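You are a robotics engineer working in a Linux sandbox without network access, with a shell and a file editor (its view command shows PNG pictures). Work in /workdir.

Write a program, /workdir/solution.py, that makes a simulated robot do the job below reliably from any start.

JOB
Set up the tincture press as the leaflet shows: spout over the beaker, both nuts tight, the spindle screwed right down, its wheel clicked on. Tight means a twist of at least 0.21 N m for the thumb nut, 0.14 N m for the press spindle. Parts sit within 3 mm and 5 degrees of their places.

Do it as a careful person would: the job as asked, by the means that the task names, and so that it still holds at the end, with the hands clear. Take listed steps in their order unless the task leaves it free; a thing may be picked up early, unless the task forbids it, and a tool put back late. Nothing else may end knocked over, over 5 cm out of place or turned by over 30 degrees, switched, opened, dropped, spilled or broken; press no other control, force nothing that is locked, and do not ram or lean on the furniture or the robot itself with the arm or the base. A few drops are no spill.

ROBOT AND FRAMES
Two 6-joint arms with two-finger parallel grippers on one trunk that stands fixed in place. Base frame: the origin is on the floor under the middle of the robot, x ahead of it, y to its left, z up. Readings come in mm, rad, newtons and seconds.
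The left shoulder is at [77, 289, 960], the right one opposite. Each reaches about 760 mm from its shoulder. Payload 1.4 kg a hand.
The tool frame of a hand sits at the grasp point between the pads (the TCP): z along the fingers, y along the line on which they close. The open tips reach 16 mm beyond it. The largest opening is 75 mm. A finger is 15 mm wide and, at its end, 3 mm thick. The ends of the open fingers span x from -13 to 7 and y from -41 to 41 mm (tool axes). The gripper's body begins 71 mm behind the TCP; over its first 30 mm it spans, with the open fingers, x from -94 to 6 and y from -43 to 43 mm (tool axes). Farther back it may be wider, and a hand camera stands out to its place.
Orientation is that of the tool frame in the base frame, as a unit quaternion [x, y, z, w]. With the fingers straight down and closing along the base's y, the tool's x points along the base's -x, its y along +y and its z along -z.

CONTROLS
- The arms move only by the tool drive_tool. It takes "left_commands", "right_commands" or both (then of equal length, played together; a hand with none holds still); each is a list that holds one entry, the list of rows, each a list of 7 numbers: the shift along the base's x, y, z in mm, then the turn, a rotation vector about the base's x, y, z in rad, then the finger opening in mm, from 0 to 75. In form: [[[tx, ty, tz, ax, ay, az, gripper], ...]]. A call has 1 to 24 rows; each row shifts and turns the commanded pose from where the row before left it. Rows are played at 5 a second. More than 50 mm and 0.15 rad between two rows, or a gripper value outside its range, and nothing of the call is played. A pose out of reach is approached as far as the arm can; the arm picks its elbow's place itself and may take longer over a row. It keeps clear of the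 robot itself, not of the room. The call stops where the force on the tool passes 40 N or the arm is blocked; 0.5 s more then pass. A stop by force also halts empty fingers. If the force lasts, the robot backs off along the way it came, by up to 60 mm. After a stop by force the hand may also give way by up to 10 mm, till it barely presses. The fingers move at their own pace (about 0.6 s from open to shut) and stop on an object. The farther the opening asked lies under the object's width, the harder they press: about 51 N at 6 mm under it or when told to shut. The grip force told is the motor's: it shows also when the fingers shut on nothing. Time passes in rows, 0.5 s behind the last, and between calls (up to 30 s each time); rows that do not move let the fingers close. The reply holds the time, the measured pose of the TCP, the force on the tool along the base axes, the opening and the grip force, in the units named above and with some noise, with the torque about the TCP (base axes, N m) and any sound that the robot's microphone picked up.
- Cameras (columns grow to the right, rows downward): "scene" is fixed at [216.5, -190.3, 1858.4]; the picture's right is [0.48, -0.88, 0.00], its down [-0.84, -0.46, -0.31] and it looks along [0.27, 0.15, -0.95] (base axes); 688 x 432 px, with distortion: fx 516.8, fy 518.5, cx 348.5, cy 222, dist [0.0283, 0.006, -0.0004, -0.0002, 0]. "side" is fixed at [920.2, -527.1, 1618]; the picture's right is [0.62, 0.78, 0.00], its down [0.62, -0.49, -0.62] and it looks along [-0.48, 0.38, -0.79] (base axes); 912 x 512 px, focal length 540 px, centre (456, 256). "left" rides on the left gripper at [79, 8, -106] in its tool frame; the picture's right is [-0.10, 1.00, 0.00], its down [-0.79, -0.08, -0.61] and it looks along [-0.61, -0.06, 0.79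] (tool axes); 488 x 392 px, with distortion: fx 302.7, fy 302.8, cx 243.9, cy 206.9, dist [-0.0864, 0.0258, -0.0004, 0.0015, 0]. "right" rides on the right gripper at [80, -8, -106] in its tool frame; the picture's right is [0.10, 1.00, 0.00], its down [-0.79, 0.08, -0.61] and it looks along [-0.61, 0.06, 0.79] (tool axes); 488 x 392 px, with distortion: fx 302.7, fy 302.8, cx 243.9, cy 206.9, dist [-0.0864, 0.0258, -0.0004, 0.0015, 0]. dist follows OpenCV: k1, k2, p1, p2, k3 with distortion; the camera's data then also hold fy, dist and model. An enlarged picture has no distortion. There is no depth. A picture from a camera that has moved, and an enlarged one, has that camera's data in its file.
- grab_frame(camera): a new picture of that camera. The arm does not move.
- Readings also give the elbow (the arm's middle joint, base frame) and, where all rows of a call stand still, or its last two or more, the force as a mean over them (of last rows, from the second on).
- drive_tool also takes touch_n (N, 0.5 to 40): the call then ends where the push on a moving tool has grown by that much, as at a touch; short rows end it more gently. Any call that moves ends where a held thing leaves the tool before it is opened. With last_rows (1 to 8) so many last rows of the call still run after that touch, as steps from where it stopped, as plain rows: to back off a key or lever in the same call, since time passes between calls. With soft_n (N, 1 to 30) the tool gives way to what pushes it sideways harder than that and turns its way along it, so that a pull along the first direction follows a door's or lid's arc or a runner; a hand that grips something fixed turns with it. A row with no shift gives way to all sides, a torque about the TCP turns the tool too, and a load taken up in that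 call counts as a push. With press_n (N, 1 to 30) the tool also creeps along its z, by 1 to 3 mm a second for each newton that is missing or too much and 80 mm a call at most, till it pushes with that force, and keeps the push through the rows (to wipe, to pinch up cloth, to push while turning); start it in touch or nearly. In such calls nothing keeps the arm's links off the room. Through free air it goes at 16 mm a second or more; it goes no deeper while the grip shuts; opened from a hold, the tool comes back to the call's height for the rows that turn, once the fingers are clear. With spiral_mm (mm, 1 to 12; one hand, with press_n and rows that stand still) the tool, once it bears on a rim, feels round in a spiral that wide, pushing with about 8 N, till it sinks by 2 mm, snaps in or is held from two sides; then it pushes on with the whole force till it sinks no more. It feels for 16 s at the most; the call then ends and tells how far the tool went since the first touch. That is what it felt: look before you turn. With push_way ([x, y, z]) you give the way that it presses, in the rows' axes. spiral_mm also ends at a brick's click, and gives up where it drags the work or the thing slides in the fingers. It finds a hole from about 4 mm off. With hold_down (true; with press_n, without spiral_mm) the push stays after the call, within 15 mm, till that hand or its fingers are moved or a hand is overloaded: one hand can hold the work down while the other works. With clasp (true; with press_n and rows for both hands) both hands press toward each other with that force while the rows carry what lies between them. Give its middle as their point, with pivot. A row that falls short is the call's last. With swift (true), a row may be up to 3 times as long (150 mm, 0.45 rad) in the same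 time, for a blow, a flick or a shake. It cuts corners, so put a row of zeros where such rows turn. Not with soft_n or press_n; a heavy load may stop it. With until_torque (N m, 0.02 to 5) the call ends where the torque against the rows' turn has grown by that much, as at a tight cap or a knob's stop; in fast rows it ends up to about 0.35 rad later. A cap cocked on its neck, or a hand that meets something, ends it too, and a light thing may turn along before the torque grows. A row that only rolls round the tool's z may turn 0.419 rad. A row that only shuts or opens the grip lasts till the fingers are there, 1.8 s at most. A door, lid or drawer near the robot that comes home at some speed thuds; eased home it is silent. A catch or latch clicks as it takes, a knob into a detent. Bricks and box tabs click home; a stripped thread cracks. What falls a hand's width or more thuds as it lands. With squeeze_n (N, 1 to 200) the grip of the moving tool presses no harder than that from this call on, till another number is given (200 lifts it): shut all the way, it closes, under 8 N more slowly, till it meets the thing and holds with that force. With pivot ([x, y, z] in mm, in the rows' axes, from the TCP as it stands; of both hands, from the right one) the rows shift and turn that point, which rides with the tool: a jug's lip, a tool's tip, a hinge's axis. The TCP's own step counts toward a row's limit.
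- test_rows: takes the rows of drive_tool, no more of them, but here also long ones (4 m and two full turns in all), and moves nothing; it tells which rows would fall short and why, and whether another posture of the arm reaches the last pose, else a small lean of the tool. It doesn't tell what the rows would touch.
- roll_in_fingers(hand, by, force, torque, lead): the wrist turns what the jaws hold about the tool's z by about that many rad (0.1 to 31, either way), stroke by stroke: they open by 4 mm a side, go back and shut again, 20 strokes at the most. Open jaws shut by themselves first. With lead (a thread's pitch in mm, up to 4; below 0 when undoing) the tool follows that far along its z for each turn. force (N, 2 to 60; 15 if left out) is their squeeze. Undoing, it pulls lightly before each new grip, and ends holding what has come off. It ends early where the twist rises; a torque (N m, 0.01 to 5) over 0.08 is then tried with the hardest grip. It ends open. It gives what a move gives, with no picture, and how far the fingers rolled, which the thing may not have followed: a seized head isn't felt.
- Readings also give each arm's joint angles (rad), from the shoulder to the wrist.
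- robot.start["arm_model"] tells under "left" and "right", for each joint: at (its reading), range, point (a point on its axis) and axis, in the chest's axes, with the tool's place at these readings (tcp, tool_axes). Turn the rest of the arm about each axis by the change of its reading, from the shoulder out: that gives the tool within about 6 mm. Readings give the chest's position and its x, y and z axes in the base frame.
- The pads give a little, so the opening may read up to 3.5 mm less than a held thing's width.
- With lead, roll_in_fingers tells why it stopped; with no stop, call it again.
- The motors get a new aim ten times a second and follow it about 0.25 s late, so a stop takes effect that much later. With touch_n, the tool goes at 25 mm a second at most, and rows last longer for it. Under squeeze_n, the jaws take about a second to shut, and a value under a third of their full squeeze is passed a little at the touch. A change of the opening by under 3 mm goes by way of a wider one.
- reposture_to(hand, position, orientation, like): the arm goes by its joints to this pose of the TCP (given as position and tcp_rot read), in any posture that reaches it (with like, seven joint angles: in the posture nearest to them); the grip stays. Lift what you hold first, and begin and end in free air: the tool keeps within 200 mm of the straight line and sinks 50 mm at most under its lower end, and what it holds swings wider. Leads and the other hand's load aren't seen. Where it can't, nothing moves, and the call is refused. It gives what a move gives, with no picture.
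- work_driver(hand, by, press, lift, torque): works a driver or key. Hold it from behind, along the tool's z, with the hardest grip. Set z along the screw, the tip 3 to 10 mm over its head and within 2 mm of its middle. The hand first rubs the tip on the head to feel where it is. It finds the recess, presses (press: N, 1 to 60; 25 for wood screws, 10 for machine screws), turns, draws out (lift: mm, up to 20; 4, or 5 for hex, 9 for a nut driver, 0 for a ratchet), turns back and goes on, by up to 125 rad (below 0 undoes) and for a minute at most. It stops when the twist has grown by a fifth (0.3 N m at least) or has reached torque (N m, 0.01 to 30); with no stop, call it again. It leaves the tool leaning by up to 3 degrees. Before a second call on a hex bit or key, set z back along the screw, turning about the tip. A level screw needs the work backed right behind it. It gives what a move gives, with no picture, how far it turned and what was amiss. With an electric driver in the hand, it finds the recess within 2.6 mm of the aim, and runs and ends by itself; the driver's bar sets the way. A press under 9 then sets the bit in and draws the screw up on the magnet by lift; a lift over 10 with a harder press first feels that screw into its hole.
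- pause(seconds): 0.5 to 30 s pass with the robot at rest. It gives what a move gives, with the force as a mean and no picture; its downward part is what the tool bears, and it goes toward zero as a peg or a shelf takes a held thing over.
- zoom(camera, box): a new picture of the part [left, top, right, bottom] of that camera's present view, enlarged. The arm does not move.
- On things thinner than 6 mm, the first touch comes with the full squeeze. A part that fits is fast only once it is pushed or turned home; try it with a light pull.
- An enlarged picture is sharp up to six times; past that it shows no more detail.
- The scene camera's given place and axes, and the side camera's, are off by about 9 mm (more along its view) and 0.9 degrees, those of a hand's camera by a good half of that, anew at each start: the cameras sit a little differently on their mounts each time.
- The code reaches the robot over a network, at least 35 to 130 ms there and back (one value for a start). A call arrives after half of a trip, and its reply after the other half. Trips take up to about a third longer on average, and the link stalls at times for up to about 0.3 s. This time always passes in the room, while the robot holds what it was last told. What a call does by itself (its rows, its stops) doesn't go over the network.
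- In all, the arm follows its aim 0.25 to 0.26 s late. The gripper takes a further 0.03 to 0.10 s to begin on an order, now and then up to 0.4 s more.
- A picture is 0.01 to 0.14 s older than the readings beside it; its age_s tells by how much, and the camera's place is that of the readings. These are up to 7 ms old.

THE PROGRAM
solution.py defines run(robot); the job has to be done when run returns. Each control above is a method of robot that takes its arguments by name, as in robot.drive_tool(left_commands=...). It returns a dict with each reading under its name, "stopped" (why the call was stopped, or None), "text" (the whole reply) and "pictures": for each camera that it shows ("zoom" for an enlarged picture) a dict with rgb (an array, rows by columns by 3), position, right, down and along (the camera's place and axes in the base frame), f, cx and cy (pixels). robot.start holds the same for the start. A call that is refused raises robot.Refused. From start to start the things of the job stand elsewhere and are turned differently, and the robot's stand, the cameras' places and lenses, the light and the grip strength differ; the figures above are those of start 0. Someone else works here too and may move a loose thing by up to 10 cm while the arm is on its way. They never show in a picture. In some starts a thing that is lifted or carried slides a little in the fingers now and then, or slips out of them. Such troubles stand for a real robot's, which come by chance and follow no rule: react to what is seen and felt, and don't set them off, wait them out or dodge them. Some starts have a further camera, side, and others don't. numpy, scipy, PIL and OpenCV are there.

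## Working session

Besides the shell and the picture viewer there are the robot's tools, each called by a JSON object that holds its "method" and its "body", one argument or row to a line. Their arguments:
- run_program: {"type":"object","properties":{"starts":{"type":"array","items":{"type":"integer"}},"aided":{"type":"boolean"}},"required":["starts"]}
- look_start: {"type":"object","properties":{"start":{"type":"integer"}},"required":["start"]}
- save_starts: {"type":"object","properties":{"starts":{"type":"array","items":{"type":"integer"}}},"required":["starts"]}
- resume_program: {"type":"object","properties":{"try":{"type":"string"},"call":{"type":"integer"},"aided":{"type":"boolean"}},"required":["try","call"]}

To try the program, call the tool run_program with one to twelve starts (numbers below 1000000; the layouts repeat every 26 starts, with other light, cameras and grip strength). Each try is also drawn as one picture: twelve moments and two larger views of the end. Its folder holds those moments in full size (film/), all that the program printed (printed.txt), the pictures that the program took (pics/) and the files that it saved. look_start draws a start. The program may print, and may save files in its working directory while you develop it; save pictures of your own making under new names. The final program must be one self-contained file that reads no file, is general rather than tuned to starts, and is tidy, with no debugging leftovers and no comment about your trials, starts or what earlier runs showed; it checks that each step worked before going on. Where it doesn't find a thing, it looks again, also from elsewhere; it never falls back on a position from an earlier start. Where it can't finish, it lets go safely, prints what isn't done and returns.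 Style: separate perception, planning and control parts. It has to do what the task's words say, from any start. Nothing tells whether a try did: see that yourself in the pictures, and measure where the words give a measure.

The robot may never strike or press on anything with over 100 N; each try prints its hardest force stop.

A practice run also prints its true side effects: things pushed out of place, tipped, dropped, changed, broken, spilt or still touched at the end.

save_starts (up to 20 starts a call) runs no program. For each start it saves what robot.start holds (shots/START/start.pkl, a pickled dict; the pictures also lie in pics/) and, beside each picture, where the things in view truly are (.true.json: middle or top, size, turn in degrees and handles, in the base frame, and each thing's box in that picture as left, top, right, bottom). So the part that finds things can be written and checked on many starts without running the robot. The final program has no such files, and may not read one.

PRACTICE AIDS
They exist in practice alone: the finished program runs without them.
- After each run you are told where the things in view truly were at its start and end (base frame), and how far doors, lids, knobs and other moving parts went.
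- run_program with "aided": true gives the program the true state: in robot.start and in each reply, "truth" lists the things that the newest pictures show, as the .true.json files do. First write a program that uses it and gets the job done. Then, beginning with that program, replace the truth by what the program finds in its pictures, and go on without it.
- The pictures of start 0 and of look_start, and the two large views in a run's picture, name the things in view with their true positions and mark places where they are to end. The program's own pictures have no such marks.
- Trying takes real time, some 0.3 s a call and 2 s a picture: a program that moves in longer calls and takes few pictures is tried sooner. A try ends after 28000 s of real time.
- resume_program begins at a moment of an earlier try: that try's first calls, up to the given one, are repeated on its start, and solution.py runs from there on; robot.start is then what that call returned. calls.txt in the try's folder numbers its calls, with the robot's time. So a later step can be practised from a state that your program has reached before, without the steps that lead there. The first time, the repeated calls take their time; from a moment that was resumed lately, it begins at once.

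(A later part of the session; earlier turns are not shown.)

```bash
cd /workdir; sed -n 272,400p src/10_geom.py; sed -n 1,265p src/50_plan.py
```

```text
    """A body in the room, as far as it is known."""

    def __init__(self, kind, pose):
        self.kind, self.pose = kind, pose

    @property
    def shape(self):
        return SHAPES[self.kind]

    @property
    def middle(self):
        return place(self.pose, self.shape.middle)

    @property
    def looks(self):
        """The thing in those turns about its axis that only its outline tells apart."""
        return [Thing(self.kind, self.pose @ turn) for turn in self.shape.looks]


# The leans, in degrees, in which a part can rest on a level face.
RESTS = {'beaker': (0, 90, 180), 'strainer': (0, 47, 180), 'pan': (0, 180), 'basket': (0, 90), 'pouch': (0, 90),
         'ram': (0, 124.5, 180), 'sleeve': (0, 90), 'bar': (0,), 'nut': (0, 90, 180), 'spindle': (0, 81),
         'wheel': (0, 38.5, 90, 180)}


REVERSIBLE = 'basket', 'pouch', 'sleeve'


def levelled(part):
    """The part's pose, tipped about its middle into the nearest of its rests."""
    tip = min((np.radians(RESTS[part.kind]) - lean(part.pose)), key=abs)
    axis = np.cross(UP, part.pose[:3, 2]) + 1e-12
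    pose = turned_about(part.middle, tip * axis / norm(axis)) @ part.pose
    if part.shape.symmetric and abs(pose[2, 2]) < 0.9:
        pose = pose @ spin('z', np.arctan2(-pose[2, 1], -pose[2, 0]))
    return pose


def upright(part):
    return lean(part.pose) < 0.6


def reversed_part(part):
    """The part turned end for end."""
    return Thing(part.kind, part.pose @ shift(z=part.shape.height) @ spin('y', np.pi))


def resting_poses(kind, angle, turns):
    """Poses, one for each turn about the vertical, of a part that leans by angle on the plane z = 0."""
    poses = turns @ spin('y', angle) @ shift(*-SHAPES[kind].middle)
    return shift(z=-apply(poses[0], SHAPES[kind].skin)[:, 2].min()) @ poses


def ground(points, things):
    """Height of the table, a board or the base's plate under each point."""
    height = np.full(points.shape[:-1], TABLE)
    for thing in things:
        if thing.kind in ('board', 'base'):
            corner = thing.shape.boxes[0, 1]
            inside = (corner[:2] - abs(apply(inverse(thing.pose), points)[..., :2])).min(-1)
            height = np.maximum(height, TABLE + corner[2] * np.clip(inside / 2 + 0.5, 0, 1))
    return height


def rest(part, things, tipping=True):
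    """The pose in which the part comes to rest where it is; over an edge it tips as long as that lowers it."""
    pose = levelled(part)
    points = apply(pose, part.shape.skin) - part.middle
    if not tipping:
        return shift(z=ground(part.middle[None], things)[0] - part.middle[2] - points[:, 2].min()) @ pose
    points = points[points[:, 2] < points[:, 2].min() + 20]
    ways, tips = np.arange(24) * np.pi / 12, np.radians(np.arange(0, 36, 2))
    turns = spin('z', ways)[:, None] @ spin('y', tips) @ spin('z', -ways)[:, None]
    tipped = apply(turns, points) + part.middle
    rises = (ground(tipped, things) - tipped[..., 2]).max(-1)
    falling = np.cumprod(rises < np.minimum.accumulate(rises, 1) + 0.6, 1) > 0
    best = np.unravel_index(np.where(falling, rises + 2 * tips, np.inf).argmin(), rises.shape)
    return shift(*part.middle + rises[best] * UP) @ turns[best] @ shift(*-part.middle) @ pose


FINGERTIP = 16.0
FINGER_BACK = (-72, -57, -52, -39, -17, 8, 16), (-96, -96, -75, -50, -30, -10, -3)
FINGER_THICKNESS = (-44, -26, -11, 1, 16), (25, 14, 8, 5, 3)


def finger_balls():
    """Balls (x, y, z, radius) that fill the finger on the +y side of the shut hand."""
    balls, z = [], FINGERTIP - 2
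    while z > -72:
        r = max(2.0, np.interp(z, *FINGER_THICKNESS) / 2)
        back = np.interp(z, *FINGER_BACK)
        balls += [(x, r, z, r) for x in np.linspace(back + r, 7 - r, 1 + int((7 - back) / (1.7 * r)))]
        z -= 1.7 * r
    return np.array(balls)


FINGER = finger_balls()
PALM = np.array([(x, y, -81, 11) for x in np.linspace(-85, -3, 6) for y in np.linspace(-34, 34, 5)]
                + [(-44, 0, z, 31) for z in (-105, -130)] + [(x, 0, -122, 12) for x in range(-10, 70, 15)]
                + [(85, 0, -120, 26), (-44, 0, -185, 56)], float)


def hand_balls(opening):
    finger = FINGER + [0, opening / 2, 0, 0]
    return np.vstack([finger, finger * [1, -1, 1, 1], PALM])


def ball_corners(centres, radii):
    """Points whose hull holds the balls."""
    ways = np.array([way for way in itertools.product((-1, 0, 1), repeat=3) if any(way)])
    ways = 1.1 * ways / norm(ways, axis=1, keepdims=True)
    return (np.array(centres)[:, None] + np.reshape(radii, (-1, 1, 1)) * ways).reshape(-1, 3)


def behind_fingers(points, eye, opening):
    """Which of the points a finger hides from the eye, all in tool axes."""
    hidden = np.zeros(len(points), bool)
    for side, depth in itertools.product((-1, 1), (0.3, 3.5, 8, 14)):
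        t = (side * (opening / 2 + depth) - points[:, 1]) / (eye[1] - points[:, 1] + 1e-9)
        x, _, z = (points + t[:, None] * (eye - points)).T
        hidden |= ((t > 0) & (t < 1) & (z < FINGERTIP + 2) & (x < 9) & (x > np.interp(z, *FINGER_BACK) - 2)
                   & (depth < np.interp(z, *FINGER_THICKNESS) + 2))
    return hidden


# ======================================================================================
# Planning: clearance, paths, grasps
# ======================================================================================

TRUNK = Thing('trunk', np.eye(4))
TRUNK_HULLS = [box_corners(*TRUNK.shape.boxes[0]), box_corners((-95, -35, 850), (-25, 35, 1520)),
               box_corners((-70, -75, 1440), (40, 75, 1520))]
FAR = 50.0


def clearance(things, centres, radii, floor_grace=0.0):
    """Least gap (FAR at most) between each set of balls and the things or the table."""
    radii = np.broadcast_to(radii, centres.shape[:-1])
    gaps = centres[..., 2] - radii - TABLE + floor_grace
    for thing in things:
        near = norm(centres - thing.middle, axis=-1) < thing.shape.radius + radii + FAR
        if near.any():
            gap = thing.shape.distance(apply(inverse(thing.pose), centres[near])) - radii[near]
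            gaps[near] = np.minimum(gaps[near], gap + floor_grace * (thing.kind == 'board'))
    return np.minimum(gaps.min(-1), FAR)


def arm_clearance(model, q, things, opening, load=None, floor_grace=0.0):
    """Clearance of the hand, the forearm and a load (a thing in tool axes) for an array of joint angles."""
    balls = hand_balls(opening)
    if load is not None:
        points = apply(load.pose, load.shape.creases(8.0)[0])
        balls = np.vstack([balls, np.c_[points, np.ones(len(points))]])
    centres, radii = model.balls(q)
    centres = np.concatenate([apply(model.tool(q), balls[:, :3]), centres], -2)
    return clearance(things, centres, np.r_[balls[:, 3], radii], floor_grace)


JOINT_SWEEP = np.array([450.0, 450.0, 350.0, 250.0, 200.0, 110.0])


def sweep(a, b):
    """A measure of the way between two postures, roughly in mm."""
    return norm((a - b) * JOINT_SWEEP, axis=-1)


def via_postures(model, start, goal):
    """Postures over, between and behind two others, through which a path may lead."""
    vias = []
    for q in (start, (start + goal) / 2, goal):
        tool = model.tool(q)
        inward = (place(model.root) - place(tool)) * [1, 1, 0]
        for rise, pull in itertools.product((0, 30, 60, 110, 170, 240), (0, 50, 120)):
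            vias.append(model.joints(shift(*(rise * UP + pull * inward / norm(inward))) @ tool))
        for rise, back in itertools.product((0, 40), (40, 90)):
            vias.append(model.joints(shift(z=rise) @ tool @ shift(z=-back)))
        for posture in ((-0.2, 1.7, 1.3), (0.1, 1.2, 1.2), (-0.5, 1.6, 1.3), (-0.2, 1.3, 1.0)):
            vias.append(np.r_[q[0], posture, np.pi / 2, q[5]])
    vias = np.array(vias)
    return vias[model.room(vias) > 0.03]


def plan_path(model, start, goal, gap_of, margin):
    """Joint angles to pass on the way to goal, so that gap_of stays over margin, or failing that over less."""
    ends = np.array([start, goal])
    end_places, end_gaps = place(model.tool(ends)), gap_of(ends)
    nodes = np.vstack([ends, via_postures(model, start, goal)])
    lengths = sweep(nodes[:, None], nodes) + 30

    @cache
    def kept(first, last):
        """The margin that the straight way between two nodes keeps; near the two ends less is asked."""
        a, b = nodes[first], nodes[last]
        q = a + (b - a) * np.linspace(0, 1, 2 + int(sweep(a, b) / 14))[:, None]
        away = norm(place(model.tool(q))[:, None] - end_places, axis=-1)
        gaps = gap_of(q)
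        return gaps[gaps < (end_gaps - 2 + 0.2 * np.maximum(away - 15, 0)).min(1)].min(initial=FAR)

    if kept(0, 1) >= margin:
        return [goal]
    node_gaps = gap_of(nodes)
    for least in (margin, margin * 0.6, 8.0, 4.0):
        usable = {1, *np.flatnonzero(node_gaps >= min(least, end_gaps.min() + 3))}
        queue, done = [(0.0, 0.0, 0, ())], set()
        while queue:
            _, length, node, route = heapq.heappop(queue)
            if node in done or (route and kept(route[-1], node) < least):
                continue
            if node == 1:
                return list(nodes[[*route[1:], 1]])
            done.add(node)
            for other in usable - done:
                total = length + lengths[node, other]
                heapq.heappush(queue, (total + lengths[other, 1] * (other != 1), total, other, (*route, node)))
    raise Setback('there is no free way for the arm')


def view_postures(model, target, things):
    """Free postures in which the hand's camera has a point in view, over the fingers."""
    away = target - place(model.root)
    yaw, roll, tilt, distance = np.random.default_rng(0).uniform((-1.5, -0.5, -0.2, 230), (1.5, 0.5, 1.1, 380),
                                                                 (3000, 4)).T
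    tools = spin('z', np.arctan2(-away[1], -away[0]) + yaw) @ spin('x', roll) @ spin('y', np.pi + tilt)
    tools[:, :3, 3] = target - place(tools @ model.mount @ shift(0, -0.3 * distance, distance))
    q = model.joints(tools)
    q = q[model.room(q) > 0.12][:300]
    return q[arm_clearance(model, q, things, 75) >= FAR - 5] if len(q) else q


def plan_view(models, target, things):
    """(side, posture) for the steepest look at a point on the table from not too near; or None."""
    views = [(side, q) for side, model in models.items() for q in view_postures(model, target, things)]

    def steepness(view):
        line = place(models[view[0]].tool(view[1]) @ models[view[0]].mount) - target
        return line[2] / norm(line) + norm(line) / 2000

    return max(views, key=steepness, default=None)


def plan_base_views(model, base, things, count):
    """Postures from which to look at the base, chosen so that they tell the most about the arm's errors."""
    q = view_postures(model, place(base @ SIGHT_POINT), things)
    if not len(q):
        return []
    load, slack = model.load(q), np.random.default_rng(0).choice([-1.0, 1.0], q.shape)
    seen = q, load, slack, inverse(model.tool(q + model.bias(load, slack)) @ model.mount) @ base
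    columns = [sighting_errors(model.with_error(model.error + 0.01 * step), base, *seen) for step in FITTED]
    columns += [sighting_errors(model, base @ step, *seen) for step in (shift(x=0.25), shift(y=0.25), spin('z', 0.001))]
    jacobians = np.stack(columns, -1) * 100
    gains = np.swapaxes(jacobians, 1, 2) @ jacobians
    known, chosen = np.eye(len(columns)), []
    for _ in range(min(count, len(q))):
        chosen.append(np.linalg.slogdet(known + gains)[1].argmax())
        known += gains[chosen[-1]]
    return list(q[chosen])


class Grip:
    """A way to hold a part: the tool's poses in the part's frame (alike by symmetry), and the width held."""

    def __init__(self, tools, width, cost):
        self.tools, self.width, self.cost = tools, width, cost


def symmetries(kind):
    return yaws({'pan': 1, 'bar': 2, 'wheel': WHEEL_TIPS}.get(kind, 24))


def pinch(depth, tilt):
    """The tool over a frame whose y is the closing line, with the pads' middle at depth below it."""
    return shift(z=-depth) @ spin('y', np.pi + tilt) @ shift(0.42 * depth - 2, 0, depth - FINGERTIP)


# For round parts: width, upper end of the zone to be held, and depth of the pads' middle below that.
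ROUND_GRIPS = {'beaker': (44, 42, 8), 'strainer': (47, 23, 4), 'basket': (58, 56, 8), 'pouch': (47, 44, 7),
               'ram': (21.6, 34, 8), 'sleeve': (19.8, 58, 12), 'nut': (29.6, 16, 5.5), 'spindle': (27.4, 56.8, 5.5),
               'wheel': (55.6, 27.5, 10)}
TILTS = 0, 12, 24, 34, 45, -15, -30
FAR_TILTS = TILTS + (-45, -58)
ALL_TILTS = FAR_TILTS + (55, 65, -70) + tuple(sign * tilt for tilt in range(80, 181, 14) for sign in (1, -1))


@cache
def grips(kind, tilts=TILTS):
    """The ways to hold a part that the hand's shape allows, with the hand at these tilts (degrees) to it."""
    if kind in ROUND_GRIPS:
        width, top, depth = ROUND_GRIPS[kind]
        sites = [(shift(z=top), depth, width, 0.0)]
    elif kind == 'bar':
        sites = [(shift(z=BAR_TOP), 5.5, 30, 0.0), (shift(z=BAR_TOP), 3.5, 30, 5.0)]
    else:
        sites = [(shift(0, -56, 22.2) @ spin('z', turn), 6, 18.6, 0.0) for turn in (np.pi / 2, -np.pi / 2)]
        sites += [(spin('z', np.radians(where)) @ shift(0, 41.25, 23) @ spin('z', turn), 5, 1.5, 2.0)
                  for where in (-105, -90, -75, -15, 0, 15, 75, 90, 105) for turn in (0, np.pi)]
    found = []
    for (site, depth, width, cost), tilt in itertools.product(sites, np.radians(tilts)):
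        tool = site @ pinch(depth - 1.3 * (width < 5 and tilt < -0.3), tilt)
        balls = hand_balls(width + 10)
        if (SHAPES[kind].distance(apply(tool, balls[:, :3])) - balls[:, 3]).min() > 1:
            found.append(Grip(symmetries(kind) @ tool, width, cost))
    if kind == 'bar' and tilts != TILTS:
        found += [Grip(symmetries(kind) @ bush_pinch(turn, tilt), 26, 8.0)
                  for turn in np.radians((60, 90, 120)) for tilt in np.radians((-20, -35, -48))]
    return found


def bush_pinch(turn, tilt):
    """The tool with the front corners of its fingertips down on the bar, on either side of the bush."""
    return shift(z=BAR_TOP + 1) @ spin('z', turn) @ spin('y', np.pi + tilt) @ shift(-4.5, 0, 0.5 - FINGERTIP)


# With its elbow bent less than this, the arm is stiff and clumsy.
SUPPLE_ELBOW = 1.0


def stance_costs(model, tools, things, opening, backs, strict=True):
    """Cost of bringing the tool to each pose along a straight way (infinite where it can't be done).

    backs holds the shift from each pose to the beginning of its way. A strict plan keeps some room
    in hand for what is measured later.
    """
    backs = np.broadcast_to(backs, tools[:, :3, 3].shape)
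    q = model.joints(np.stack([shift(*(backs * part).T) @ tools for part in (0, 0.25, 0.55, 1)], 1))
    room = model.room(q).min(1)
    costs = np.full(len(tools), np.inf)
    ok = room > (0.05 if strict else 0.015)
    if ok.any():
        gap = arm_clearance(model, q[ok], things, opening, floor_grace=4.0).min(1)
        elbow, swing, roll = q[ok, 0][:, [2, 4, 5]].T
        posture = (25 * np.maximum(0.2 - room[ok], 0) + 8 * np.maximum(SUPPLE_ELBOW - elbow, 0)
                   + 0.3 * roll ** 2 + (swing - np.pi / 2) ** 2)
        costs[ok] = np.where(gap > (1.5 if strict else -1), posture + 30 / np.maximum(gap, 1), np.inf)
    return costs


class Pick:
    """A grasp on a part where it stands: the tool in the part's frame, the way back from it, the opening."""

    def __init__(self, grip, tool, back, opening, cost):
        self.grip, self.tool, self.back, self.opening, self.cost = grip, tool, back, opening, cost


def best_pick(model, part, grip, things, near=None):
    """The cheapest way to take the part with this grip, if possible turned like the tool pose near; or None."""
    tools, best = part.pose @ grip.tools, None
    detours = 0.0 if near is None else 12 * norm(as_vector(inverse(near) @ tools)[:, :3], axis=1)
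    upward, axial = np.tile(UP, (len(tools), 1)), -tools[:, :3, 2]
    for way, way_cost in ((upward, 0.0), (axial, 0.5)):
        backs = way * 45 / np.maximum(way[:, 2:], 0.6)
        for spare, spare_cost in ((18, 0.0), (9, 4.0)):
            opening = min(grip.width + spare, 75.0)
            costs = stance_costs(model, tools, things, opening, backs, near is None) + way_cost + spare_cost + detours
            k = costs.argmin()
            if costs[k] < (best.cost if best else np.inf):
                best = Pick(grip, grip.tools[k], backs[k], opening, costs[k])
            if best and best.cost < way_cost + 6:
                return best
    return best


RELEASE_SPARE = 9.0


def best_put(model, kind, tool_in_part, width, goal, rise, things, strict=True):
    """The cheapest of the part's like poses at goal, reached from rise mm above: (cost, pose)."""
    poses = goal @ symmetries(kind)
    costs = stance_costs(model, poses @ tool_in_part, things, min(width + RELEASE_SPARE, 75), rise * UP, strict)
    return costs.min(), poses[costs.argmin()]


def best_stroke(model, tool_in_part, width, goal, rise, things):
    """The longest clockwise turn that the hand can give a part at goal: (pose at its beginning, angle)."""
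    step = 2 * np.pi / 48
    poses = goal @ spin('z', -step * np.arange(48))
    free = stance_costs(model, poses @ tool_in_part, things, min(width + RELEASE_SPARE, 75), rise * UP) < np.inf
    free &= model.joints(poses @ tool_in_part)[:, 2] > SUPPLE_ELBOW - 0.1
    lengths = [np.argmin(np.r_[np.roll(free, -first), False]) for first in range(48)]
    first, length = int(np.argmax(lengths)), max(lengths) - 1
    spare = max(0, length - 24) // 2
    return poses[(first + spare) % 48], max(0, min(length, 24)) * step


class Step:
    """One part's place on the base, and how it gets there.

    entry: how far above its seat the part meets what it goes into; release: how far above its seat
    it is let go; torque and pitch: what makes it tight and its thread, if it is screwed.
    """
```

```bash
cd /workdir; cat src/80_skills.py
```

```text
# ======================================================================================
# Control: the skills
# ======================================================================================

SQUEEZE = {'beaker': 25, 'strainer': 18, 'pan': 45, 'basket': 25, 'pouch': 20, 'ram': 30, 'sleeve': 30, 'bar': 50,
           'nut': 45, 'spindle': 45, 'wheel': 60}
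RUNNING_SQUEEZE, FULL_SQUEEZE, WRIST_FRICTION = 12, 200, 0.09


def sits(step, off, held=False):
    """Whether a part with this turn and shift from its seat is in it; one that is still held is judged harder."""
    turn = norm(off[:2]) if SHAPES[step.kind].symmetric else norm(off[:3])
    play = 6.0 if step.kind == 'pouch' else 2.2 if step.kind == 'strainer' and held else 3.2
    rise = 3.0 if step.torque else np.clip(0.4 * step.entry, 2.0 if held else 2.8, 5.0)
    return turn < (0.16 if step.kind == 'pouch' else 0.07 if held else 0.085) and norm(off[3:5]) < play and off[5] < rise


class Skills(Room):
    """Taking, putting, screwing and dragging, each guided by the hand's camera."""

    # ---- taking

    def inspect(self, arm, part):
        """Measures a loose part from close by; one that is not there is forgotten."""
        picture = arm.picture(part.middle, part.shape.radius + 30)
        if self.perched(part):
            score, thing = locate_placed(picture, part, self.press)
        else:
            score, thing = locate(picture, part, self.others(part), 24)
        D.p('inspect', part.kind, score, 'shift', thing.middle - part.middle, 'at', thing.middle, 'lean', np.degrees(lean(thing.pose)), D.true(thing), D.pic(part.kind, picture, [thing], self.others(part))) #DBG
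        if score < 0.27:
            self.things.remove(part)
            self.false_finds.append(part)
            raise Setback(f'the {part.kind} is not where it was')
        part.pose = thing.pose

    def take(self, side, part, pick):
        arm, things, perched = self.use(side), self.obstacles(part), self.perched(part)
        D.p('take', part.kind, side, 'cost', pick.cost, 'tilt', np.degrees(np.arctan2(pick.grip.tools[0, 2, 0], -pick.grip.tools[0, 2, 2])), 'open', pick.opening, 'back', pick.back) #DBG
        for _ in range(3):
            self.travel(arm, arm.model.joints(shift(*pick.back) @ part.pose @ pick.tool), pick.opening)
            self.inspect(arm, part)
            pick = best_pick(arm.model, part, pick.grip, things, arm.tool)
            if pick is None:
                raise Setback(f'the {part.kind} cannot be taken as planned')
            tool = part.pose @ pick.tool
            if norm(arm.error(shift(*pick.back) @ tool, (0, 0, 0)) * [100, 100, 100, 1, 1, 1]) < 25:
                break
        arm.opening = pick.opening
        arm.follow(arm.model.joints(np.array([shift(*pick.back * share) @ tool for share in (0.9, 0.6, 0.3, 0)])), 14.0)
        pose, score = locate_held(self.close_up(arm, part), part, arm.tool, self.press[1:])
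        D.p('between', score, as_vector(inverse(part.pose) @ pose) * MM) #DBG
        if score < 0.2:
            raise Setback(f'the {part.kind} is not between the fingers')
        part.pose = pose
        arm.settle(pose @ pick.tool, (0, 0, 10), np.array([20, 20, 20, 0.8, 0.8, 0.8]), 1.0)
        held = inverse(arm.tool) @ pose
        arm.set_fingers(0, squeeze_n=SQUEEZE[part.kind])
        D.p('width', arm.width, pick.grip.width) #DBG
        if abs(arm.width + 1 - pick.grip.width) > 5:
            arm.set_fingers(pick.opening)
            raise Setback(f'the fingers missed the {part.kind}')
        self.things.remove(part)
        arm.load, arm.grip = Thing(part.kind, shift(y=-place(held @ pick.tool)[1]) @ held), pick.grip
        if perched and self.holds_fast(arm):
            self.placed = self.let_go(arm, arm.held.pose)
            raise Setback(f'the {part.kind} is stuck on the press')
        arm.move(shift(*pick.back * 0.7) @ arm.tool)
        self.check_load(arm, self.close_up(arm, arm.held), loose=pick.grip.cost > 6)
        return arm

    @staticmethod
    def close_up(arm, part):
        return arm.picture(part.middle, max(part.shape.radius + 12, 42))

    def check_load(self, arm, picture, loose=False):
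        """Measures how the held part lies in the fingers."""
        pose, score = locate_held(picture, arm.held, arm.tool, self.press[1:], loose)
        if score < 0.3 and not loose:
            return self.check_load(arm, picture, loose=True)
        D.p('load', score, as_vector(shift(z=-8) @ inverse(arm.tool) @ pose @ inverse(arm.load.pose) @ shift(z=8)) * MM, 'w', arm.width, D.pic('load', picture, [Thing(arm.load.kind, pose)], self.press[1:])) #DBG
        if arm.width < arm.grip.width - 8 or (score < 0.2 and arm.grip.width < 8):
            kind, arm.load = arm.load.kind, None
            raise Setback(f'the {kind} is no longer held')
        arm.load.pose = inverse(arm.tool) @ pose

    # ---- putting

    def let_go(self, arm, pose):
        """Opens the fingers; returns the part, which now has this pose."""
        part = Thing(arm.load.kind, pose)
        arm.relax()
        arm.set_fingers(arm.grip.width + RELEASE_SPARE)
        arm.load = None
        self.things.append(part)
        return part

    def set_down(self, arm, pose):
        """Puts the load on the table."""
        kind, hold = arm.load.kind, inverse(arm.load.pose)
        cost, pose = best_put(arm.model, kind, hold, arm.grip.width, pose, 18, self.obstacles(), False)
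        if cost == np.inf:
            raise Setback(f'the {kind} cannot be put down as it is held')
        self.travel(arm, arm.model.joints(shift(z=18) @ pose @ hold))
        self.check_load(arm, self.close_up(arm, arm.held))
        arm.move(shift(z=-3) @ pose @ inverse(arm.load.pose), 6.0)
        D.p('down', arm.held.middle, as_vector(inverse(pose) @ arm.held.pose) * MM) #DBG
        self.let_go(arm, rest(arm.held, self.things, tipping=False))
        arm.back_off()

    def transfer(self, part, way):
        D.p('transfer', part.kind, 'to', place(way.end), 'lean', np.degrees(lean(way.end))) #DBG
        part.pose = way.start
        self.set_down(self.take(way.side, part, way.pick), way.end)

    def clear_away(self, part, allowed):
        """Moves a part to one of the allowed spots."""
        takers = cheapest_first((grip.cost + tilt_cost(grip.tools[0]), side, grip)
                                for side in self.arms for grip in grips(part.kind))
        way = (plan_regrasp(self.models, part, takers, self.obstacles(part), allowed)
               or not upright(part) and plan_righting(self.models, part, self.obstacles(part)))
        if not way:
            raise Setback(f'the {part.kind} cannot be moved out of the way')
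        self.transfer(part, way)

    # ---- fitting

    def sight_press(self, arm, pictures, pose, hiders):
        """Where a pose on the press lies for this arm, going by its pictures (the last one a wide one)."""
        move = slide_search(pictures[-1], self.press, 12, hiders, level=False)[0]
        more, score = fit(pictures, moved(self.press, move), pose, [0.008] * 3 + [2.5] * 3, hiders)
        D.p('press', score, 'drift', as_vector(inverse(pose) @ more @ move @ pose) * MM, [D.pic('press', p, moved(self.press, more @ move) + hiders) for p in pictures]) #DBG
        if score < 0.28:
            raise Setback('the press is not as expected')
        return more @ move @ pose

    def sight_seat(self, arm, pose, loose=False):
        """Measures the load and the press in the same pictures; returns the pose on the press as this arm has it."""
        close = arm.picture(arm.held.middle - 8 * UP, max(arm.load.shape.radius + 20, 45))
        self.check_load(arm, close, loose)
        return self.sight_press(arm, [close, arm.picture(arm.held.middle, 500)], pose, [arm.held])

    def sight_placed(self, arm, pose):
        """Measures the placed part; returns its turn and shift from a pose, and that pose as this arm has it."""
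        part = self.placed
        close = arm.picture(part.middle, max(part.shape.radius + 20, 45))
        seat = self.sight_press(arm, [close, arm.picture(part.middle, 500)], pose, [part])
        drift = seat @ inverse(pose)
        score, thing = locate_placed(close, Thing(part.kind, drift @ part.pose), moved(self.press, drift))
        D.p('placed', score, as_vector(inverse(seat) @ thing.pose) * MM, D.true(thing), D.pic('placed', close, [thing], moved(self.press, drift))) #DBG
        if score < 0.2:
            self.things.remove(part)
            self.placed = None
            raise Setback(f'the {part.kind} is not on the press')
        part.pose = inverse(drift) @ thing.pose
        return as_vector(inverse(seat) @ thing.pose), seat

    @staticmethod
    def offset(arm, seat):
        """Turn and shift of the load from its seat."""
        return as_vector(inverse(seat) @ arm.held.pose)

    def enter(self, arm, step, seat, aside):
        """Lines the load up just over where it engages, aside mm off along the view, and lowers it."""
        foot, view = place(arm.load.pose), (arm.tool @ arm.model.mount)[:3, 2] * [1, 1, 0]
        goal = shift(*(step.entry * UP + aside * view / (norm(view) + 0.05))) @ seat @ inverse(arm.load.pose)
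        q = arm.model.joints(goal)
        high = abs(place(goal, foot)[2] - SHOULDER_HEIGHT) < 110
        hover = arm.model.tool(q - arm.shoulder_step(q, foot, 4)) if high else shift(z=4) @ goal
        arm.move(hover, 6.0)
        arm.settle(hover, foot, np.array([25, 25, 80 if step.kind in ('bar', 'pan') else 5, 1, 1, 0.4]), 0.65)
        D.p('hover', self.offset(arm, seat) * MM) #DBG
        if high:
            arm.sink(foot, self.offset(arm, seat)[5] - step.entry + 6)
        else:
            arm.move(shift(z=-6) @ goal, 6.0)
        D.p('entered', self.offset(arm, seat) * MM) #DBG

    def lower(self, arm, seat, height, wiggles):
        """Brings the load down to a height over its seat, wiggling it where it catches; tells whether it got there."""
        for attempt in range(wiggles + 1):
            arm.move(shift(z=height - 3) @ seat @ inverse(arm.load.pose), 7.0)
            reached = self.offset(arm, seat)[5]
            D.p('lowered', self.offset(arm, seat) * MM, arm.force) #DBG
            if reached < height + 2.2:
                return True
            if attempt < wiggles:
                goal = shift(z=max(reached - 7, height - 4)) @ seat @ inverse(arm.load.pose)
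                arm.wiggle(goal, place(seat), 2.0 + attempt, 0.015 * (not arm.load.shape.symmetric))
                D.p('wiggled', self.offset(arm, seat) * MM) #DBG
        return False

    def tries_to_enter(self, arm, step, pose):
        """Brings the load to the mouth of its seat again and again; each time gives the seat as this arm has it."""
        for attempt, aside in enumerate((0, 0, 0.9, -0.9, 1.8, -1.8)):
            seat = self.sight_seat(arm, pose, loose=attempt > 0)
            self.enter(arm, step, seat, aside)
            yield seat
            arm.move(shift(z=step.entry + HOVER - self.offset(arm, seat)[5]) @ arm.tool, 8.0)
        raise Setback(f'the {step.kind} does not go in')

    def insert(self, arm, step, pose):
        """Puts the load into its seat."""
        for attempt, seat in enumerate(self.tries_to_enter(arm, step, pose)):
            if step.kind in ('sleeve', 'bar') and self.offset(arm, seat)[5] > step.entry - 2.5:
                self.feel_in(arm, seat)
            if (self.offset(arm, seat)[5] < step.entry - 2
                    or attempt and self.lower(arm, seat, max(step.entry - 5, 0), 1)):
                self.lower(arm, seat, step.release, 3)
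            off = self.offset(arm, self.sight_seat(arm, pose, loose=True))
            D.p('inserted', off * MM) #DBG
            if sits(step, off - [0, 0, 0, 0, 0, step.release], held=True):
                return

    def feel_in(self, arm, seat):
        """Feels round for the mouth of the seat."""
        text = arm.press(6, spiral_mm=4)
        D.p('felt', self.offset(arm, seat) * MM, arm.force, D.brief(D.last), D.true(arm.held)) #DBG
        return text

    @staticmethod
    def holds_fast(arm):
        """Whether the load stays where it is under a light pull."""
        start = arm.tool
        with suppress(Blocked):
            arm.move(shift(z=10) @ start, 6.0)
        rise = place(arm.tool)[2] - place(start)[2]
        D.p('pull', rise, arm.force) #DBG
        if rise < 5:
            arm.move(start, 6.0)
        return rise < 5

    # ---- screwing

    @staticmethod
    def turn(arm, start, hold, angle, lead, torque):
        """Turns a part clockwise from a pose, sinking by lead for each rad; tells whether it stayed under a torque."""
        angles = np.linspace(0, angle, 1 + int(np.ceil(angle / 0.143)))[1:]
        tools = start @ shift(z=-lead * angles) @ spin('z', -angles) @ hold
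        free = arm.run(arm.model.joints(tools), until_torque=torque)
        D.p('stroke', free, as_vector(inverse(tools[-1]) @ arm.tool) * MM, arm.force, 'Mz %.2f' % arm.moment[2], 'lag6 %.1f' % ((arm.aim - arm.read)[5] * 1e3), arm.width) #DBG
        return free

    def start_thread(self, arm, step, pose, stroke):
        """Sets the load on its thread and gives it a first turn; returns its height over its seat."""
        for seat in self.tries_to_enter(arm, step, pose):
            if norm(self.offset(arm, seat)[3:5]) > D.feel_over: self.feel_in(arm, seat) #DBG
            off = self.offset(arm, self.sight_seat(arm, pose, loose=True))
            D.p('on thread', off * MM) #DBG
            if sits(step, off - [0, 0, 0, 0, 0, step.entry - 2], held=True):
                hold = inverse(arm.load.pose)
                with suppress(Blocked):
                    self.turn(arm, shift(z=off[5] - 3) @ seat, hold, stroke, step.pitch / (2 * np.pi), 0.25)
                if self.holds_fast(arm):
                    return off[5] - step.pitch * stroke / (2 * np.pi)
                arm.move(shift(z=8) @ arm.tool)
                self.travel(arm, arm.model.joints(shift(z=step.entry + HOVER) @ pose @ hold))

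    @staticmethod
    def tighten(arm, axis, torque):
        """Turns on in small steps till the twist is well over a torque; returns the twist that was reached."""
        start, twists = arm.tool, [0.0]
        for angle in np.arange(1, 25) * 0.025:
            arm.run(arm.model.joints(np.array([turned_about(axis, -angle * UP) @ start] * 3)))
            twists.append(arm.moment[2] - WRIST_FRICTION)
            if min(twists[-2:]) > 1.4 * torque or twists[-1] > 2.3 * torque:
                break
        D.p('tighten', np.array(twists[1:]) * 100, 'turned %.0f' % (-as_vector(arm.tool @ inverse(start))[2] * 1e3), arm.force, 'lag6 %.1f' % ((arm.aim - arm.read)[5] * 1e3)) #DBG
        arm.relax()
        return np.mean(twists[-2:])

    def screw_down(self, arm, step, grip, pose, stroke):
        """Runs the placed part down in strokes with a light grip till it is snug, then tightens it with a hard one."""
        part, hold, lead = self.placed, grip.tools[0], step.pitch / (2 * np.pi)
        off, seat = self.sight_placed(arm, pose)
        height, snug, twist = off[5], False, 0.0
        arm.move(shift(z=height) @ seat @ hold, 12.0)
        for _ in range(int(1.3 * step.entry / (lead * stroke)) + 8):
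            guess = Thing(part.kind, shift(z=height) @ seat)
            picture = self.close_up(arm, guess)
            score, thing = locate_placed(picture, guess, self.press[1:], 5)
            off = as_vector(inverse(seat) @ thing.pose)
            D.p('  seen', score, off * MM, 'height', height, D.true(thing), D.pic('screw', picture, [thing], self.press[1:])) #DBG
            if score < 0.2:
                raise Setback(f'the {part.kind} is not on its thread')
            seat, height = seat @ shift(*off[3:5] / 3), (height + off[5]) / 2
            part.pose = shift(z=height) @ pose
            arm.settle(shift(z=height) @ seat @ hold, (0, 0, 10), np.array([15, 15, 2, 0.7, 0.7, 0.7]), 1.2, 2)
            arm.set_fingers(0, squeeze_n=FULL_SQUEEZE if snug else RUNNING_SQUEEZE)
            if abs(arm.width + 1 - grip.width) > 5:
                raise Setback(f'the fingers missed the {part.kind}')
            if snug:
                twist = self.tighten(arm, place(seat), step.torque)
                snug = twist > step.torque / 2
            else:
                snug = not self.turn(arm, shift(z=height - 0.5) @ seat, hold, stroke, lead, 0.15)
            arm.set_fingers(grip.width + 16)
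            if twist > 1.4 * step.torque:
                return
            turned = (0.5 - heading(inverse(seat) @ arm.tool @ inverse(hold))) % (2 * np.pi) - 0.5
            height -= lead * turned
            back = np.linspace(turned, 0, 1 + int(np.ceil(abs(turned) / 0.4)))
            arm.run(arm.model.joints(shift(z=height) @ seat @ spin('z', -np.r_[back, 0]) @ hold), swift=True)
            arm.check_aim()
        raise Setback(f'the {part.kind} does not get tight')

    def click_on(self, arm, step, pose):
        """Pushes the wheel onto the spindle till it holds."""
        for seat in self.tries_to_enter(arm, step, pose):
            if D.wheel(self, arm, step, pose, seat) and self.holds_fast(arm): return #DBG

    # ---- dragging

    def drag(self, pull):
        """Takes the base by a post and pulls it over the table."""
        arm = self.use(pull.side)
        D.p('drag', pull.side, pull.way, 'from', place(self.base.pose), np.degrees(heading(self.base.pose)), 'to', place(pull.end), np.degrees(heading(pull.end))) #DBG
        self.travel(arm, arm.model.joints(shift(*pull.back) @ pull.tool), POST_OPENING)
        tool = self.sight_press(arm, [arm.picture(place(pull.tool), 500)], pull.tool, [])
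        arm.move(tool, 12.0)
        arm.set_fingers(0, squeeze_n=40)
        D.p('post width', arm.width) #DBG
        try:
            if abs(arm.width - 17) > 5:
                raise Setback('the fingers missed the post')
            goal, ahead, lead = shift(*pull.way) @ tool, pull.way / norm(pull.way), 20.0
            for _ in range(3):
                arm.move(shift(*lead * ahead) @ goal, 8.0)
                D.p('dragged', place(arm.tool) - place(goal), arm.force) #DBG
                short = (place(goal) - place(arm.tool)) @ ahead
                if short < 12:
                    break
                lead = min(lead + short, 90.0)
        finally:
            arm.relax()
            self.shift_press(trail(self.base.pose, pull.post, (place(arm.tool) - place(tool)) * [1, 1, 0])[-1]
                             @ inverse(self.base.pose))
            arm.set_fingers(POST_OPENING)
            arm.move(shift(*pull.back) @ arm.tool)
```

```bash
cd /workdir; cat src/90_job.py; cat dev/hcommon.py dev/h8.py dev/dbg.py
```

```text
# ======================================================================================
# Control: the job
# ======================================================================================

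class Job(Skills):
    """Goes through the leaflet's steps; after a setback it puts things in order, looks round and tries again."""

    def __init__(self, robot):
        super().__init__(robot)
        self.done, self.last_choice, self.failures = [], None, Counter()

    def work(self):
        self.survey()
        self.calibrate_arms()
        if self.missing():
            self.search()
        D.save(self, 'surveyed') #DBG
        with suppress(Setback):
            self.persist(None, self.bring_base_near)
        D.save(self, 'base') #DBG
        for step in STEPS:
            self.persist(step, partial(self.do, step))
            self.done.append(step)
            D.step_done(self, step) #DBG

    def persist(self, step, action):
        for attempts_left in range(7, -1, -1):
            try:
                return action()
            except Setback as setback:
                D.p('SETBACK', setback) #DBG
                if not attempts_left or (self.vain_searches > 2 and step and step.kind in self.missing()):
                    raise
                self.failures[self.last_choice] += 1
                with suppress(Setback):
                    self.recover(step)

    def recover(self, step):
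        """Empties the hands and brings what is known of the table up to date."""
        seat = step and self.seat(step)
        at_seat = step and any(norm(place(arm.tool) - place(seat)) < 110 and norm((place(arm.tool) - place(seat))[:2]) < 45
                               for arm in self.arms.values())
        self.free_hands()
        if at_seat and self.placed is None and step.kind in self.missing() and not self.failures[step]:
            self.failures[step] += 1
            self.placed = Thing(step.kind, shift(z=step.entry * bool(step.torque)) @ seat)
            self.things.append(self.placed)
        self.search()

    def free_hands(self):
        for arm in self.arms.values():
            for _ in range(3):
                if arm.load:
                    with suppress(Setback):
                        self.put_aside(arm)
            if arm.load:
                self.let_go(arm, arm.held.pose)
            if arm.opening < 5:
                arm.set_fingers(arm.width + 16)
            if arm_clearance(arm.model, arm.q, self.obstacles(), arm.opening) < 15:
                arm.back_off()

    def put_aside(self, arm):
        """Lifts the load clear of the press and sets it down wherever there is room; one that holds fast is left."""
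        foot = place(inverse(self.base.pose) @ arm.held.pose)
        if (abs(foot[:2]) < (88, 69)).all() and foot[2] < STEPS[-1].seat[2, 3] + 2 * HOVER:
            if self.holds_fast(arm):
                self.placed = self.let_go(arm, arm.held.pose)
                return
            if arm.load.kind in ('sleeve', 'bar', 'pouch') and foot[2] < POST_TOP:
                arm.move(shift(z=POST_TOP + HOVER - foot[2]) @ arm.tool, 8.0)
        self.check_load(arm, self.close_up(arm, arm.held), loose=True)
        part, things = arm.held, self.obstacles()
        for angle, (_, spot) in itertools.product(np.radians(RESTS[part.kind]), itertools.islice(
                handy_places(self.models, [arm.side], part, things), 40)):
            poses = spot @ resting_poses(part.kind, angle, yaws(12)) if angle else [spot]
            for pose in poses:
                if best_put(arm.model, part.kind, inverse(arm.load.pose), arm.grip.width, pose, 20, things)[0] < np.inf:
                    return self.set_down(arm, pose)

    def bring_base_near(self):
        """Drags the base to where the arms can work on it at ease."""
        for _ in range(12):
            if awkwardness(self.models, self.base.pose) < 2.5:
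                return
            pull = plan_pull(self.models, self.base, self.obstacles(), self.loose)
            if pull is None:
                return
            for part in pull.blockers:
                self.clear_away(part, partial(clear_of_plate, pull.poses, part.shape.spread + 45))
            if not pull.blockers:
                self.drag(pull)
                self.search(press_moved=True)

    def seat(self, step):
        return self.base.pose @ step.seat

    def finishers(self, step, things):
        """The grips that can do a step; those that have failed before come later."""
        return cheapest_first((cost + 3 * self.failures[side, grip], side, grip)
                              for cost, side, grip in finishing_grips(self.models, step, self.seat(step), things))

    def part_for(self, step):
        if not any(part.kind == step.kind for part in self.loose):
            raise Setback(f'the {step.kind} is not in sight')
        return min((part for part in self.loose if part.kind == step.kind),
                   key=lambda part: norm(part.middle - place(self.seat(step))) + 500 * (not upright(part)))

    def fetch(self, step):
        """Takes a part in a grip that can do the step, first setting it down elsewhere or making room if need be."""
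        for _ in range(6):
            part = self.part_for(step)
            things = self.obstacles(part)
            finishers = self.finishers(step, things)
            direct = cheapest_pick(self.models, part, finishers, things)
            if direct:
                self.last_choice = direct[1], direct[2].grip
                return self.take(direct[1], part, direct[2])
            way = (plan_regrasp(self.models, part, finishers, things)
                   or not upright(part) and plan_righting(self.models, part, things))
            if way:
                self.transfer(part, way)
            else:
                self.make_room(part.middle if finishers else place(self.seat(step)), part)
        raise Setback(f'there is no way to take the {step.kind}')

    def make_room(self, point, part):
        """Moves away the loose part nearest to a point where the hand has no room."""
        near = [other for other in self.loose if other is not part and norm((other.middle - point)[:2]) < 150]
        if not near:
            self.things.remove(part)
            self.false_finds.append(part)
            raise Setback(f'the {part.kind} is out of reach')
        self.clear_away(min(near, key=lambda other: norm(other.middle - point)),
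                        lambda spots: norm((spots - point)[:, :2], axis=1) > 170)

    def put_on(self, step):
        """Fetches a part and lets it go in its seat, or started on its thread."""
        arm = self.fetch(step)
        hold = inverse(arm.load.pose)
        cost, pose, stroke = put_at(arm.model, step, self.seat(step), hold, arm.grip.width, self.obstacles(), False)
        D.p('bring', cost, stroke) #DBG
        if cost == np.inf:
            raise Setback(f'the {step.kind} cannot be put on as it is held')
        self.travel(arm, arm.model.joints(shift(z=step.entry + HOVER) @ pose @ hold))
        height = 0.0
        if step.torque:
            height = self.start_thread(arm, step, pose, stroke)
        elif step.kind == 'wheel':
            self.click_on(arm, step, pose)
        else:
            self.insert(arm, step, pose)
        self.placed = self.let_go(arm, shift(z=height) @ pose)
        arm.back_off()
        return arm, pose

    def return_to(self, step):
        """Brings an open hand over the placed part: (arm, grip, pose of the seated part, stroke's angle)."""
        things = self.obstacles(self.placed)
        finishers = self.finishers(step, things)
        if not finishers:
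            raise Setback(f'the {step.kind} cannot be reached on the press')
        _, side, grip = finishers[0]
        arm, self.last_choice = self.use(side), (side, grip)
        _, pose, stroke = put_at(arm.model, step, self.seat(step), grip.tools[0], grip.width, things)
        height = place(self.placed.pose)[2] - place(pose)[2]
        self.travel(arm, arm.model.joints(shift(z=max(height + 24, step.entry)) @ pose @ grip.tools[0]), grip.width + 16)
        return arm, grip, pose, stroke

    def do(self, step):
        fresh = self.placed is None
        if fresh:
            arm, pose = self.put_on(step)
        if step.torque or not fresh:
            arm, grip, pose, stroke = self.return_to(step)
        if step.torque:
            self.screw_down(arm, step, grip, pose, stroke)
            arm.back_off()
        if not sits(step, self.sight_placed(arm, pose)[0]):
            if not (fresh or step.torque or step.kind == 'wheel'):
                self.placed = None
            raise Setback(f'the {step.kind} does not sit right')
        self.placed.pose = pose
        self.press.append(self.placed)
        self.placed = None

    def finish(self):
        """Leaves the hands empty and clear, and tells what is not done."""
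        with suppress(Setback):
            self.free_hands()
        for arm in self.arms.values():
            with suppress(Setback):
                self.swing(arm)
        undone = [step.name for step in STEPS if step not in self.done]
        print('Not done: ' + ', '.join(undone) if undone else 'The press is set up.')


def run(robot):
    job = Job(robot)
    try:
        job.work()
    except Setback as setback:
        print(f'Giving up: {setback}.')
    finally:
        job.finish()
import json,glob,traceback
KIND={'press base':'base','porcelain beaker':'beaker','little strainer':'strainer','drip pan':'pan','punched basket':'basket','herb pouch':'pouch','wooden ram':'ram','spacer sleeve':'sleeve','cross bar':'bar','thumb nut':'nut','press spindle':'spindle','hand wheel':'wheel','tincture press leaflet':'leaflet','basket parts board':'board','screw parts board':'board'}
def from_truth(ts):
    out=[]
    for t in ts:
        k=KIND.get(t['name'])
        if not k: continue
        p=shift(*t['centre'][:2],740 if k in('board','base','leaflet') else t['foot_top_z'][0])@spin('z',np.radians(t['yaw']))
        if k=='pan': p=p@shift(y=12.3)
        if k=='bar': pass
        out.append(Thing(k,p))
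    return out
def layout_truth(s):
    T={}
    for f in glob.glob(f'/workdir/shots/{s%26}/pics/*.true.json'):
        for t in json.load(open(f))['things']: T[(t['name'],tuple(t['centre']))]=t
    return list(T.values())
def start_no(): return int(os.getcwd().split('start')[-1].split('_')[0].split('/')[0])
def restore(job,path):
    st=pickle.load(open(path,'rb')); job.things=[Thing(k,p) for k,p in st['things']]; job.press=[job.things[i] for i in st['press']]; job.base=job.press[0]
    job.sightings,job.stands=st['sightings'],st['stands']
    for s,a in job.arms.items(): e,m,a.slack,a.aim,a.opening=st["arms"][s]; a.model=ArmModel(s,e,m)
    job.load=st['load'] and Thing(*st['load']); job.grip=st['grip'] and Grip(*st['grip']); D.n=int(path.split('ck_')[-1][:-4])
    for k,v in st.get('extra',{}).items(): setattr(job,k,v)
def side_look(job,point,tag,things=()):
    cam='side' if 'side' in job.rig.robot.start['pictures'] else 'scene'; lens=job.rig.robot.start['pictures'][cam]; w=Picture(lens['rgb'],lens['f'],(lens['cx'],lens['cy']),given_camera_pose(lens))
    d=job.rig.zoom(cam,w.pixels(point),6); return D.pic(tag,Picture(d['rgb'],d['f'],(d['cx'],d['cy']),w.pose),things)
def true_of(job,kind,near):
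    c=[t for t in D.truth if KIND.get(t['name'])==kind]
    if c: t=min(c,key=lambda t:norm(np.array(t['centre'])-near)); return t['centre'],t['foot_top_z'],'yaw',t['yaw'],'tilt',t['tilt']

def resumed(robot,run,n):
    st=pickle.load(open(f'/workdir/runs/{run}/start.pkl','rb')); robot.start=dict(robot.start); robot.start['pictures']=st
    job=Job(robot); restore(job,f'/workdir/runs/{run}/ck_{n}.pkl'); return job
def keep_start(robot): pickle.dump(robot.start['pictures'],open('start.pkl','wb'))
def brief(r): return ' | '.join(l for l in r['text'].splitlines() if not l.startswith(('left_','right_','chest','t:','truth','left joints allow','right joints allow')))[:500]
def brief(r): return ' | '.join(l for l in r['text'].splitlines() if not l.startswith(('left_','right_','chest','t:','truth','left joints allow','right joints allow')))[:400]
def d_true(thing):
    c=[t for t in getattr(D,'truth',None) or [] if KIND.get(t['name'])==thing.kind]
    if not c: return ''
    t=min(c,key=lambda t:norm(np.array(t['centre'])-thing.middle)); return 'TRUE %s %s y%d t%d'%([int(v) for v in t['centre']],[int(v) for v in t['foot_top_z']],t['yaw'],t['tilt'])
def d_found(job,picture,found):
    D.p('found',*['%s %.2f %s l%d'%(t.kind,t.score,t.middle.round(),np.degrees(lean(t.pose))) for t in found],'of',job.missing(),D.pic('top',picture.halved,job.things+found))
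def d_save(job,tag):
    st=dict(things=[(t.kind,t.pose) for t in job.things],press=[job.things.index(t) for t in job.press],placed=job.placed and job.things.index(job.placed),sightings=job.sightings,stands=job.stands,
      arms={s:(a.model.error,a.model.mount,a.slack,a.aim,a.opening) for s,a in job.arms.items()},cameras=job.cameras,aligned=job.aligned,done=len(job.done))
    pickle.dump(st,open('ck_%d.pkl'%D.n,'wb')); D.p('CHECKPOINT',tag,D.n,'cpu %.0f'%time.process_time()); pickle.dump(D.tr,open('track.pkl','wb'))
def step_done(job,step):
    part=job.press[-1]; D.p('DONE',step.name,d_true(part),'want',part.middle); d_save(job,step.kind)
def d_aim(arm,c):
    if abs(c).max()>.005: D.p('aim',arm.side,c*1e3)
_call=D.call
def d_call(name,args,reply):
    _call(name,args,reply)
    if name!='zoom' and not reply.get('stopped'):
        b=' | '.join(l for l in brief(reply).split(' | ') if l and not l.startswith('stops so far'))
        if b: D.p('TEXT',b)
def wheel(job,arm,step,pose,seat):
    say=lambda *a:D.p(*a,job.offset(arm,seat)*MM,arm.force,d_true(arm.held),d_true(job.press[-1]))
    if job.offset(arm,seat)[5]>step.entry-3.5:
        if 'click' in job.feel_in(arm,seat): return True
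    else: job.lower(arm,seat,0,0)
    for f in (10,15,20,25,30):
        off=job.offset(arm,job.sight_seat(arm,pose,loose=True)); say('wheel seen',off*MM)
        if not sits(step,off-[0,0,0,0,0,4],held=True): return False
        text=arm.press(f); say('press',f)
        if 'click' in text: break
    off=job.offset(arm,job.sight_seat(arm,pose,loose=True)); say('wheel end',off*MM)
    return True
D.brief,D.true,D.found,D.save,D.step_done,D.wheel,D.aim,D.call,D.feel_over=brief,d_true,d_found,d_save,step_done,wheel,d_aim,d_call,1.2
_persist=Job.persist
def persist(job,step,action):
    def act():
        try: return action()
        except Setback: d_save(job,'setback'); raise
    return _persist(job,step,act)
Job.persist=persist
_run=run
def run(robot):
    keep_start(robot)
    try: _run(robot)
    except Exception: D.p(traceback.format_exc()); print(traceback.format_exc()[-300:])
    print(D.n,round(D.t),round(time.time()-D.t0))
import pickle, time, sys, os
class Dbg:
    def __init__(s): s.n=0; s.k=0; s.t0=time.time(); s.rec=[]; s.tr=[]; s.f=open('log.txt','w'); s.t=0; s.tc={}
    def call(s,name,args,reply):
        s.n+=1; s.args=args; s.t=reply.get('t',s.t); s.last=reply; s.tc[name]=s.tc.get(name,0)+1
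        if 'truth' in reply and reply['truth']: s.truth=reply['truth']
        if reply.get('stopped'): s.p('STOP',name,reply['stopped'])
    def p(s,*a):
        a=[np.round(x,1) if isinstance(x,np.ndarray) else ('%.2f'%x if isinstance(x,float) else x) for x in a]
        print('[%d t%.0f r%.0f]'%(s.n,s.t,time.time()-s.t0),*a,file=s.f,flush=True)
    def track(s,arm): s.tr.append((s.n,arm.side,arm.aim.copy(),arm.read.copy(),arm.force,arm.moment))
    def pic(s,tag,picture,things,hiders=(),**extra):
        s.k+=1
        d=dict(tag=tag,n=s.n,jpg=cv2.imencode('.png',picture.rgb)[1],focal=picture.focal,centre=picture.centre+.5,pose=picture.pose,mount=picture.mount,opening=picture.opening,
               things=[(t.kind,t.pose.copy()) for t in things],hiders=[(t.kind,t.pose.copy()) for t in hiders],truth=getattr(s,'truth',None),**extra)
        with open('pics.pkl','ab') as f: pickle.dump(d,f)
        return '#%d'%(s.k-1)
    def save(s,job,tag):
        st=job.state(); pickle.dump(st,open('ck_%d.pkl'%s.n,'wb')); s.p('CHECKPOINT',tag,s.n); pickle.dump(s.tr,open('track.pkl','wb'))
np.set_printoptions(suppress=True,linewidth=200)
D=Dbg() if 'NODBG' not in globals() else None
```

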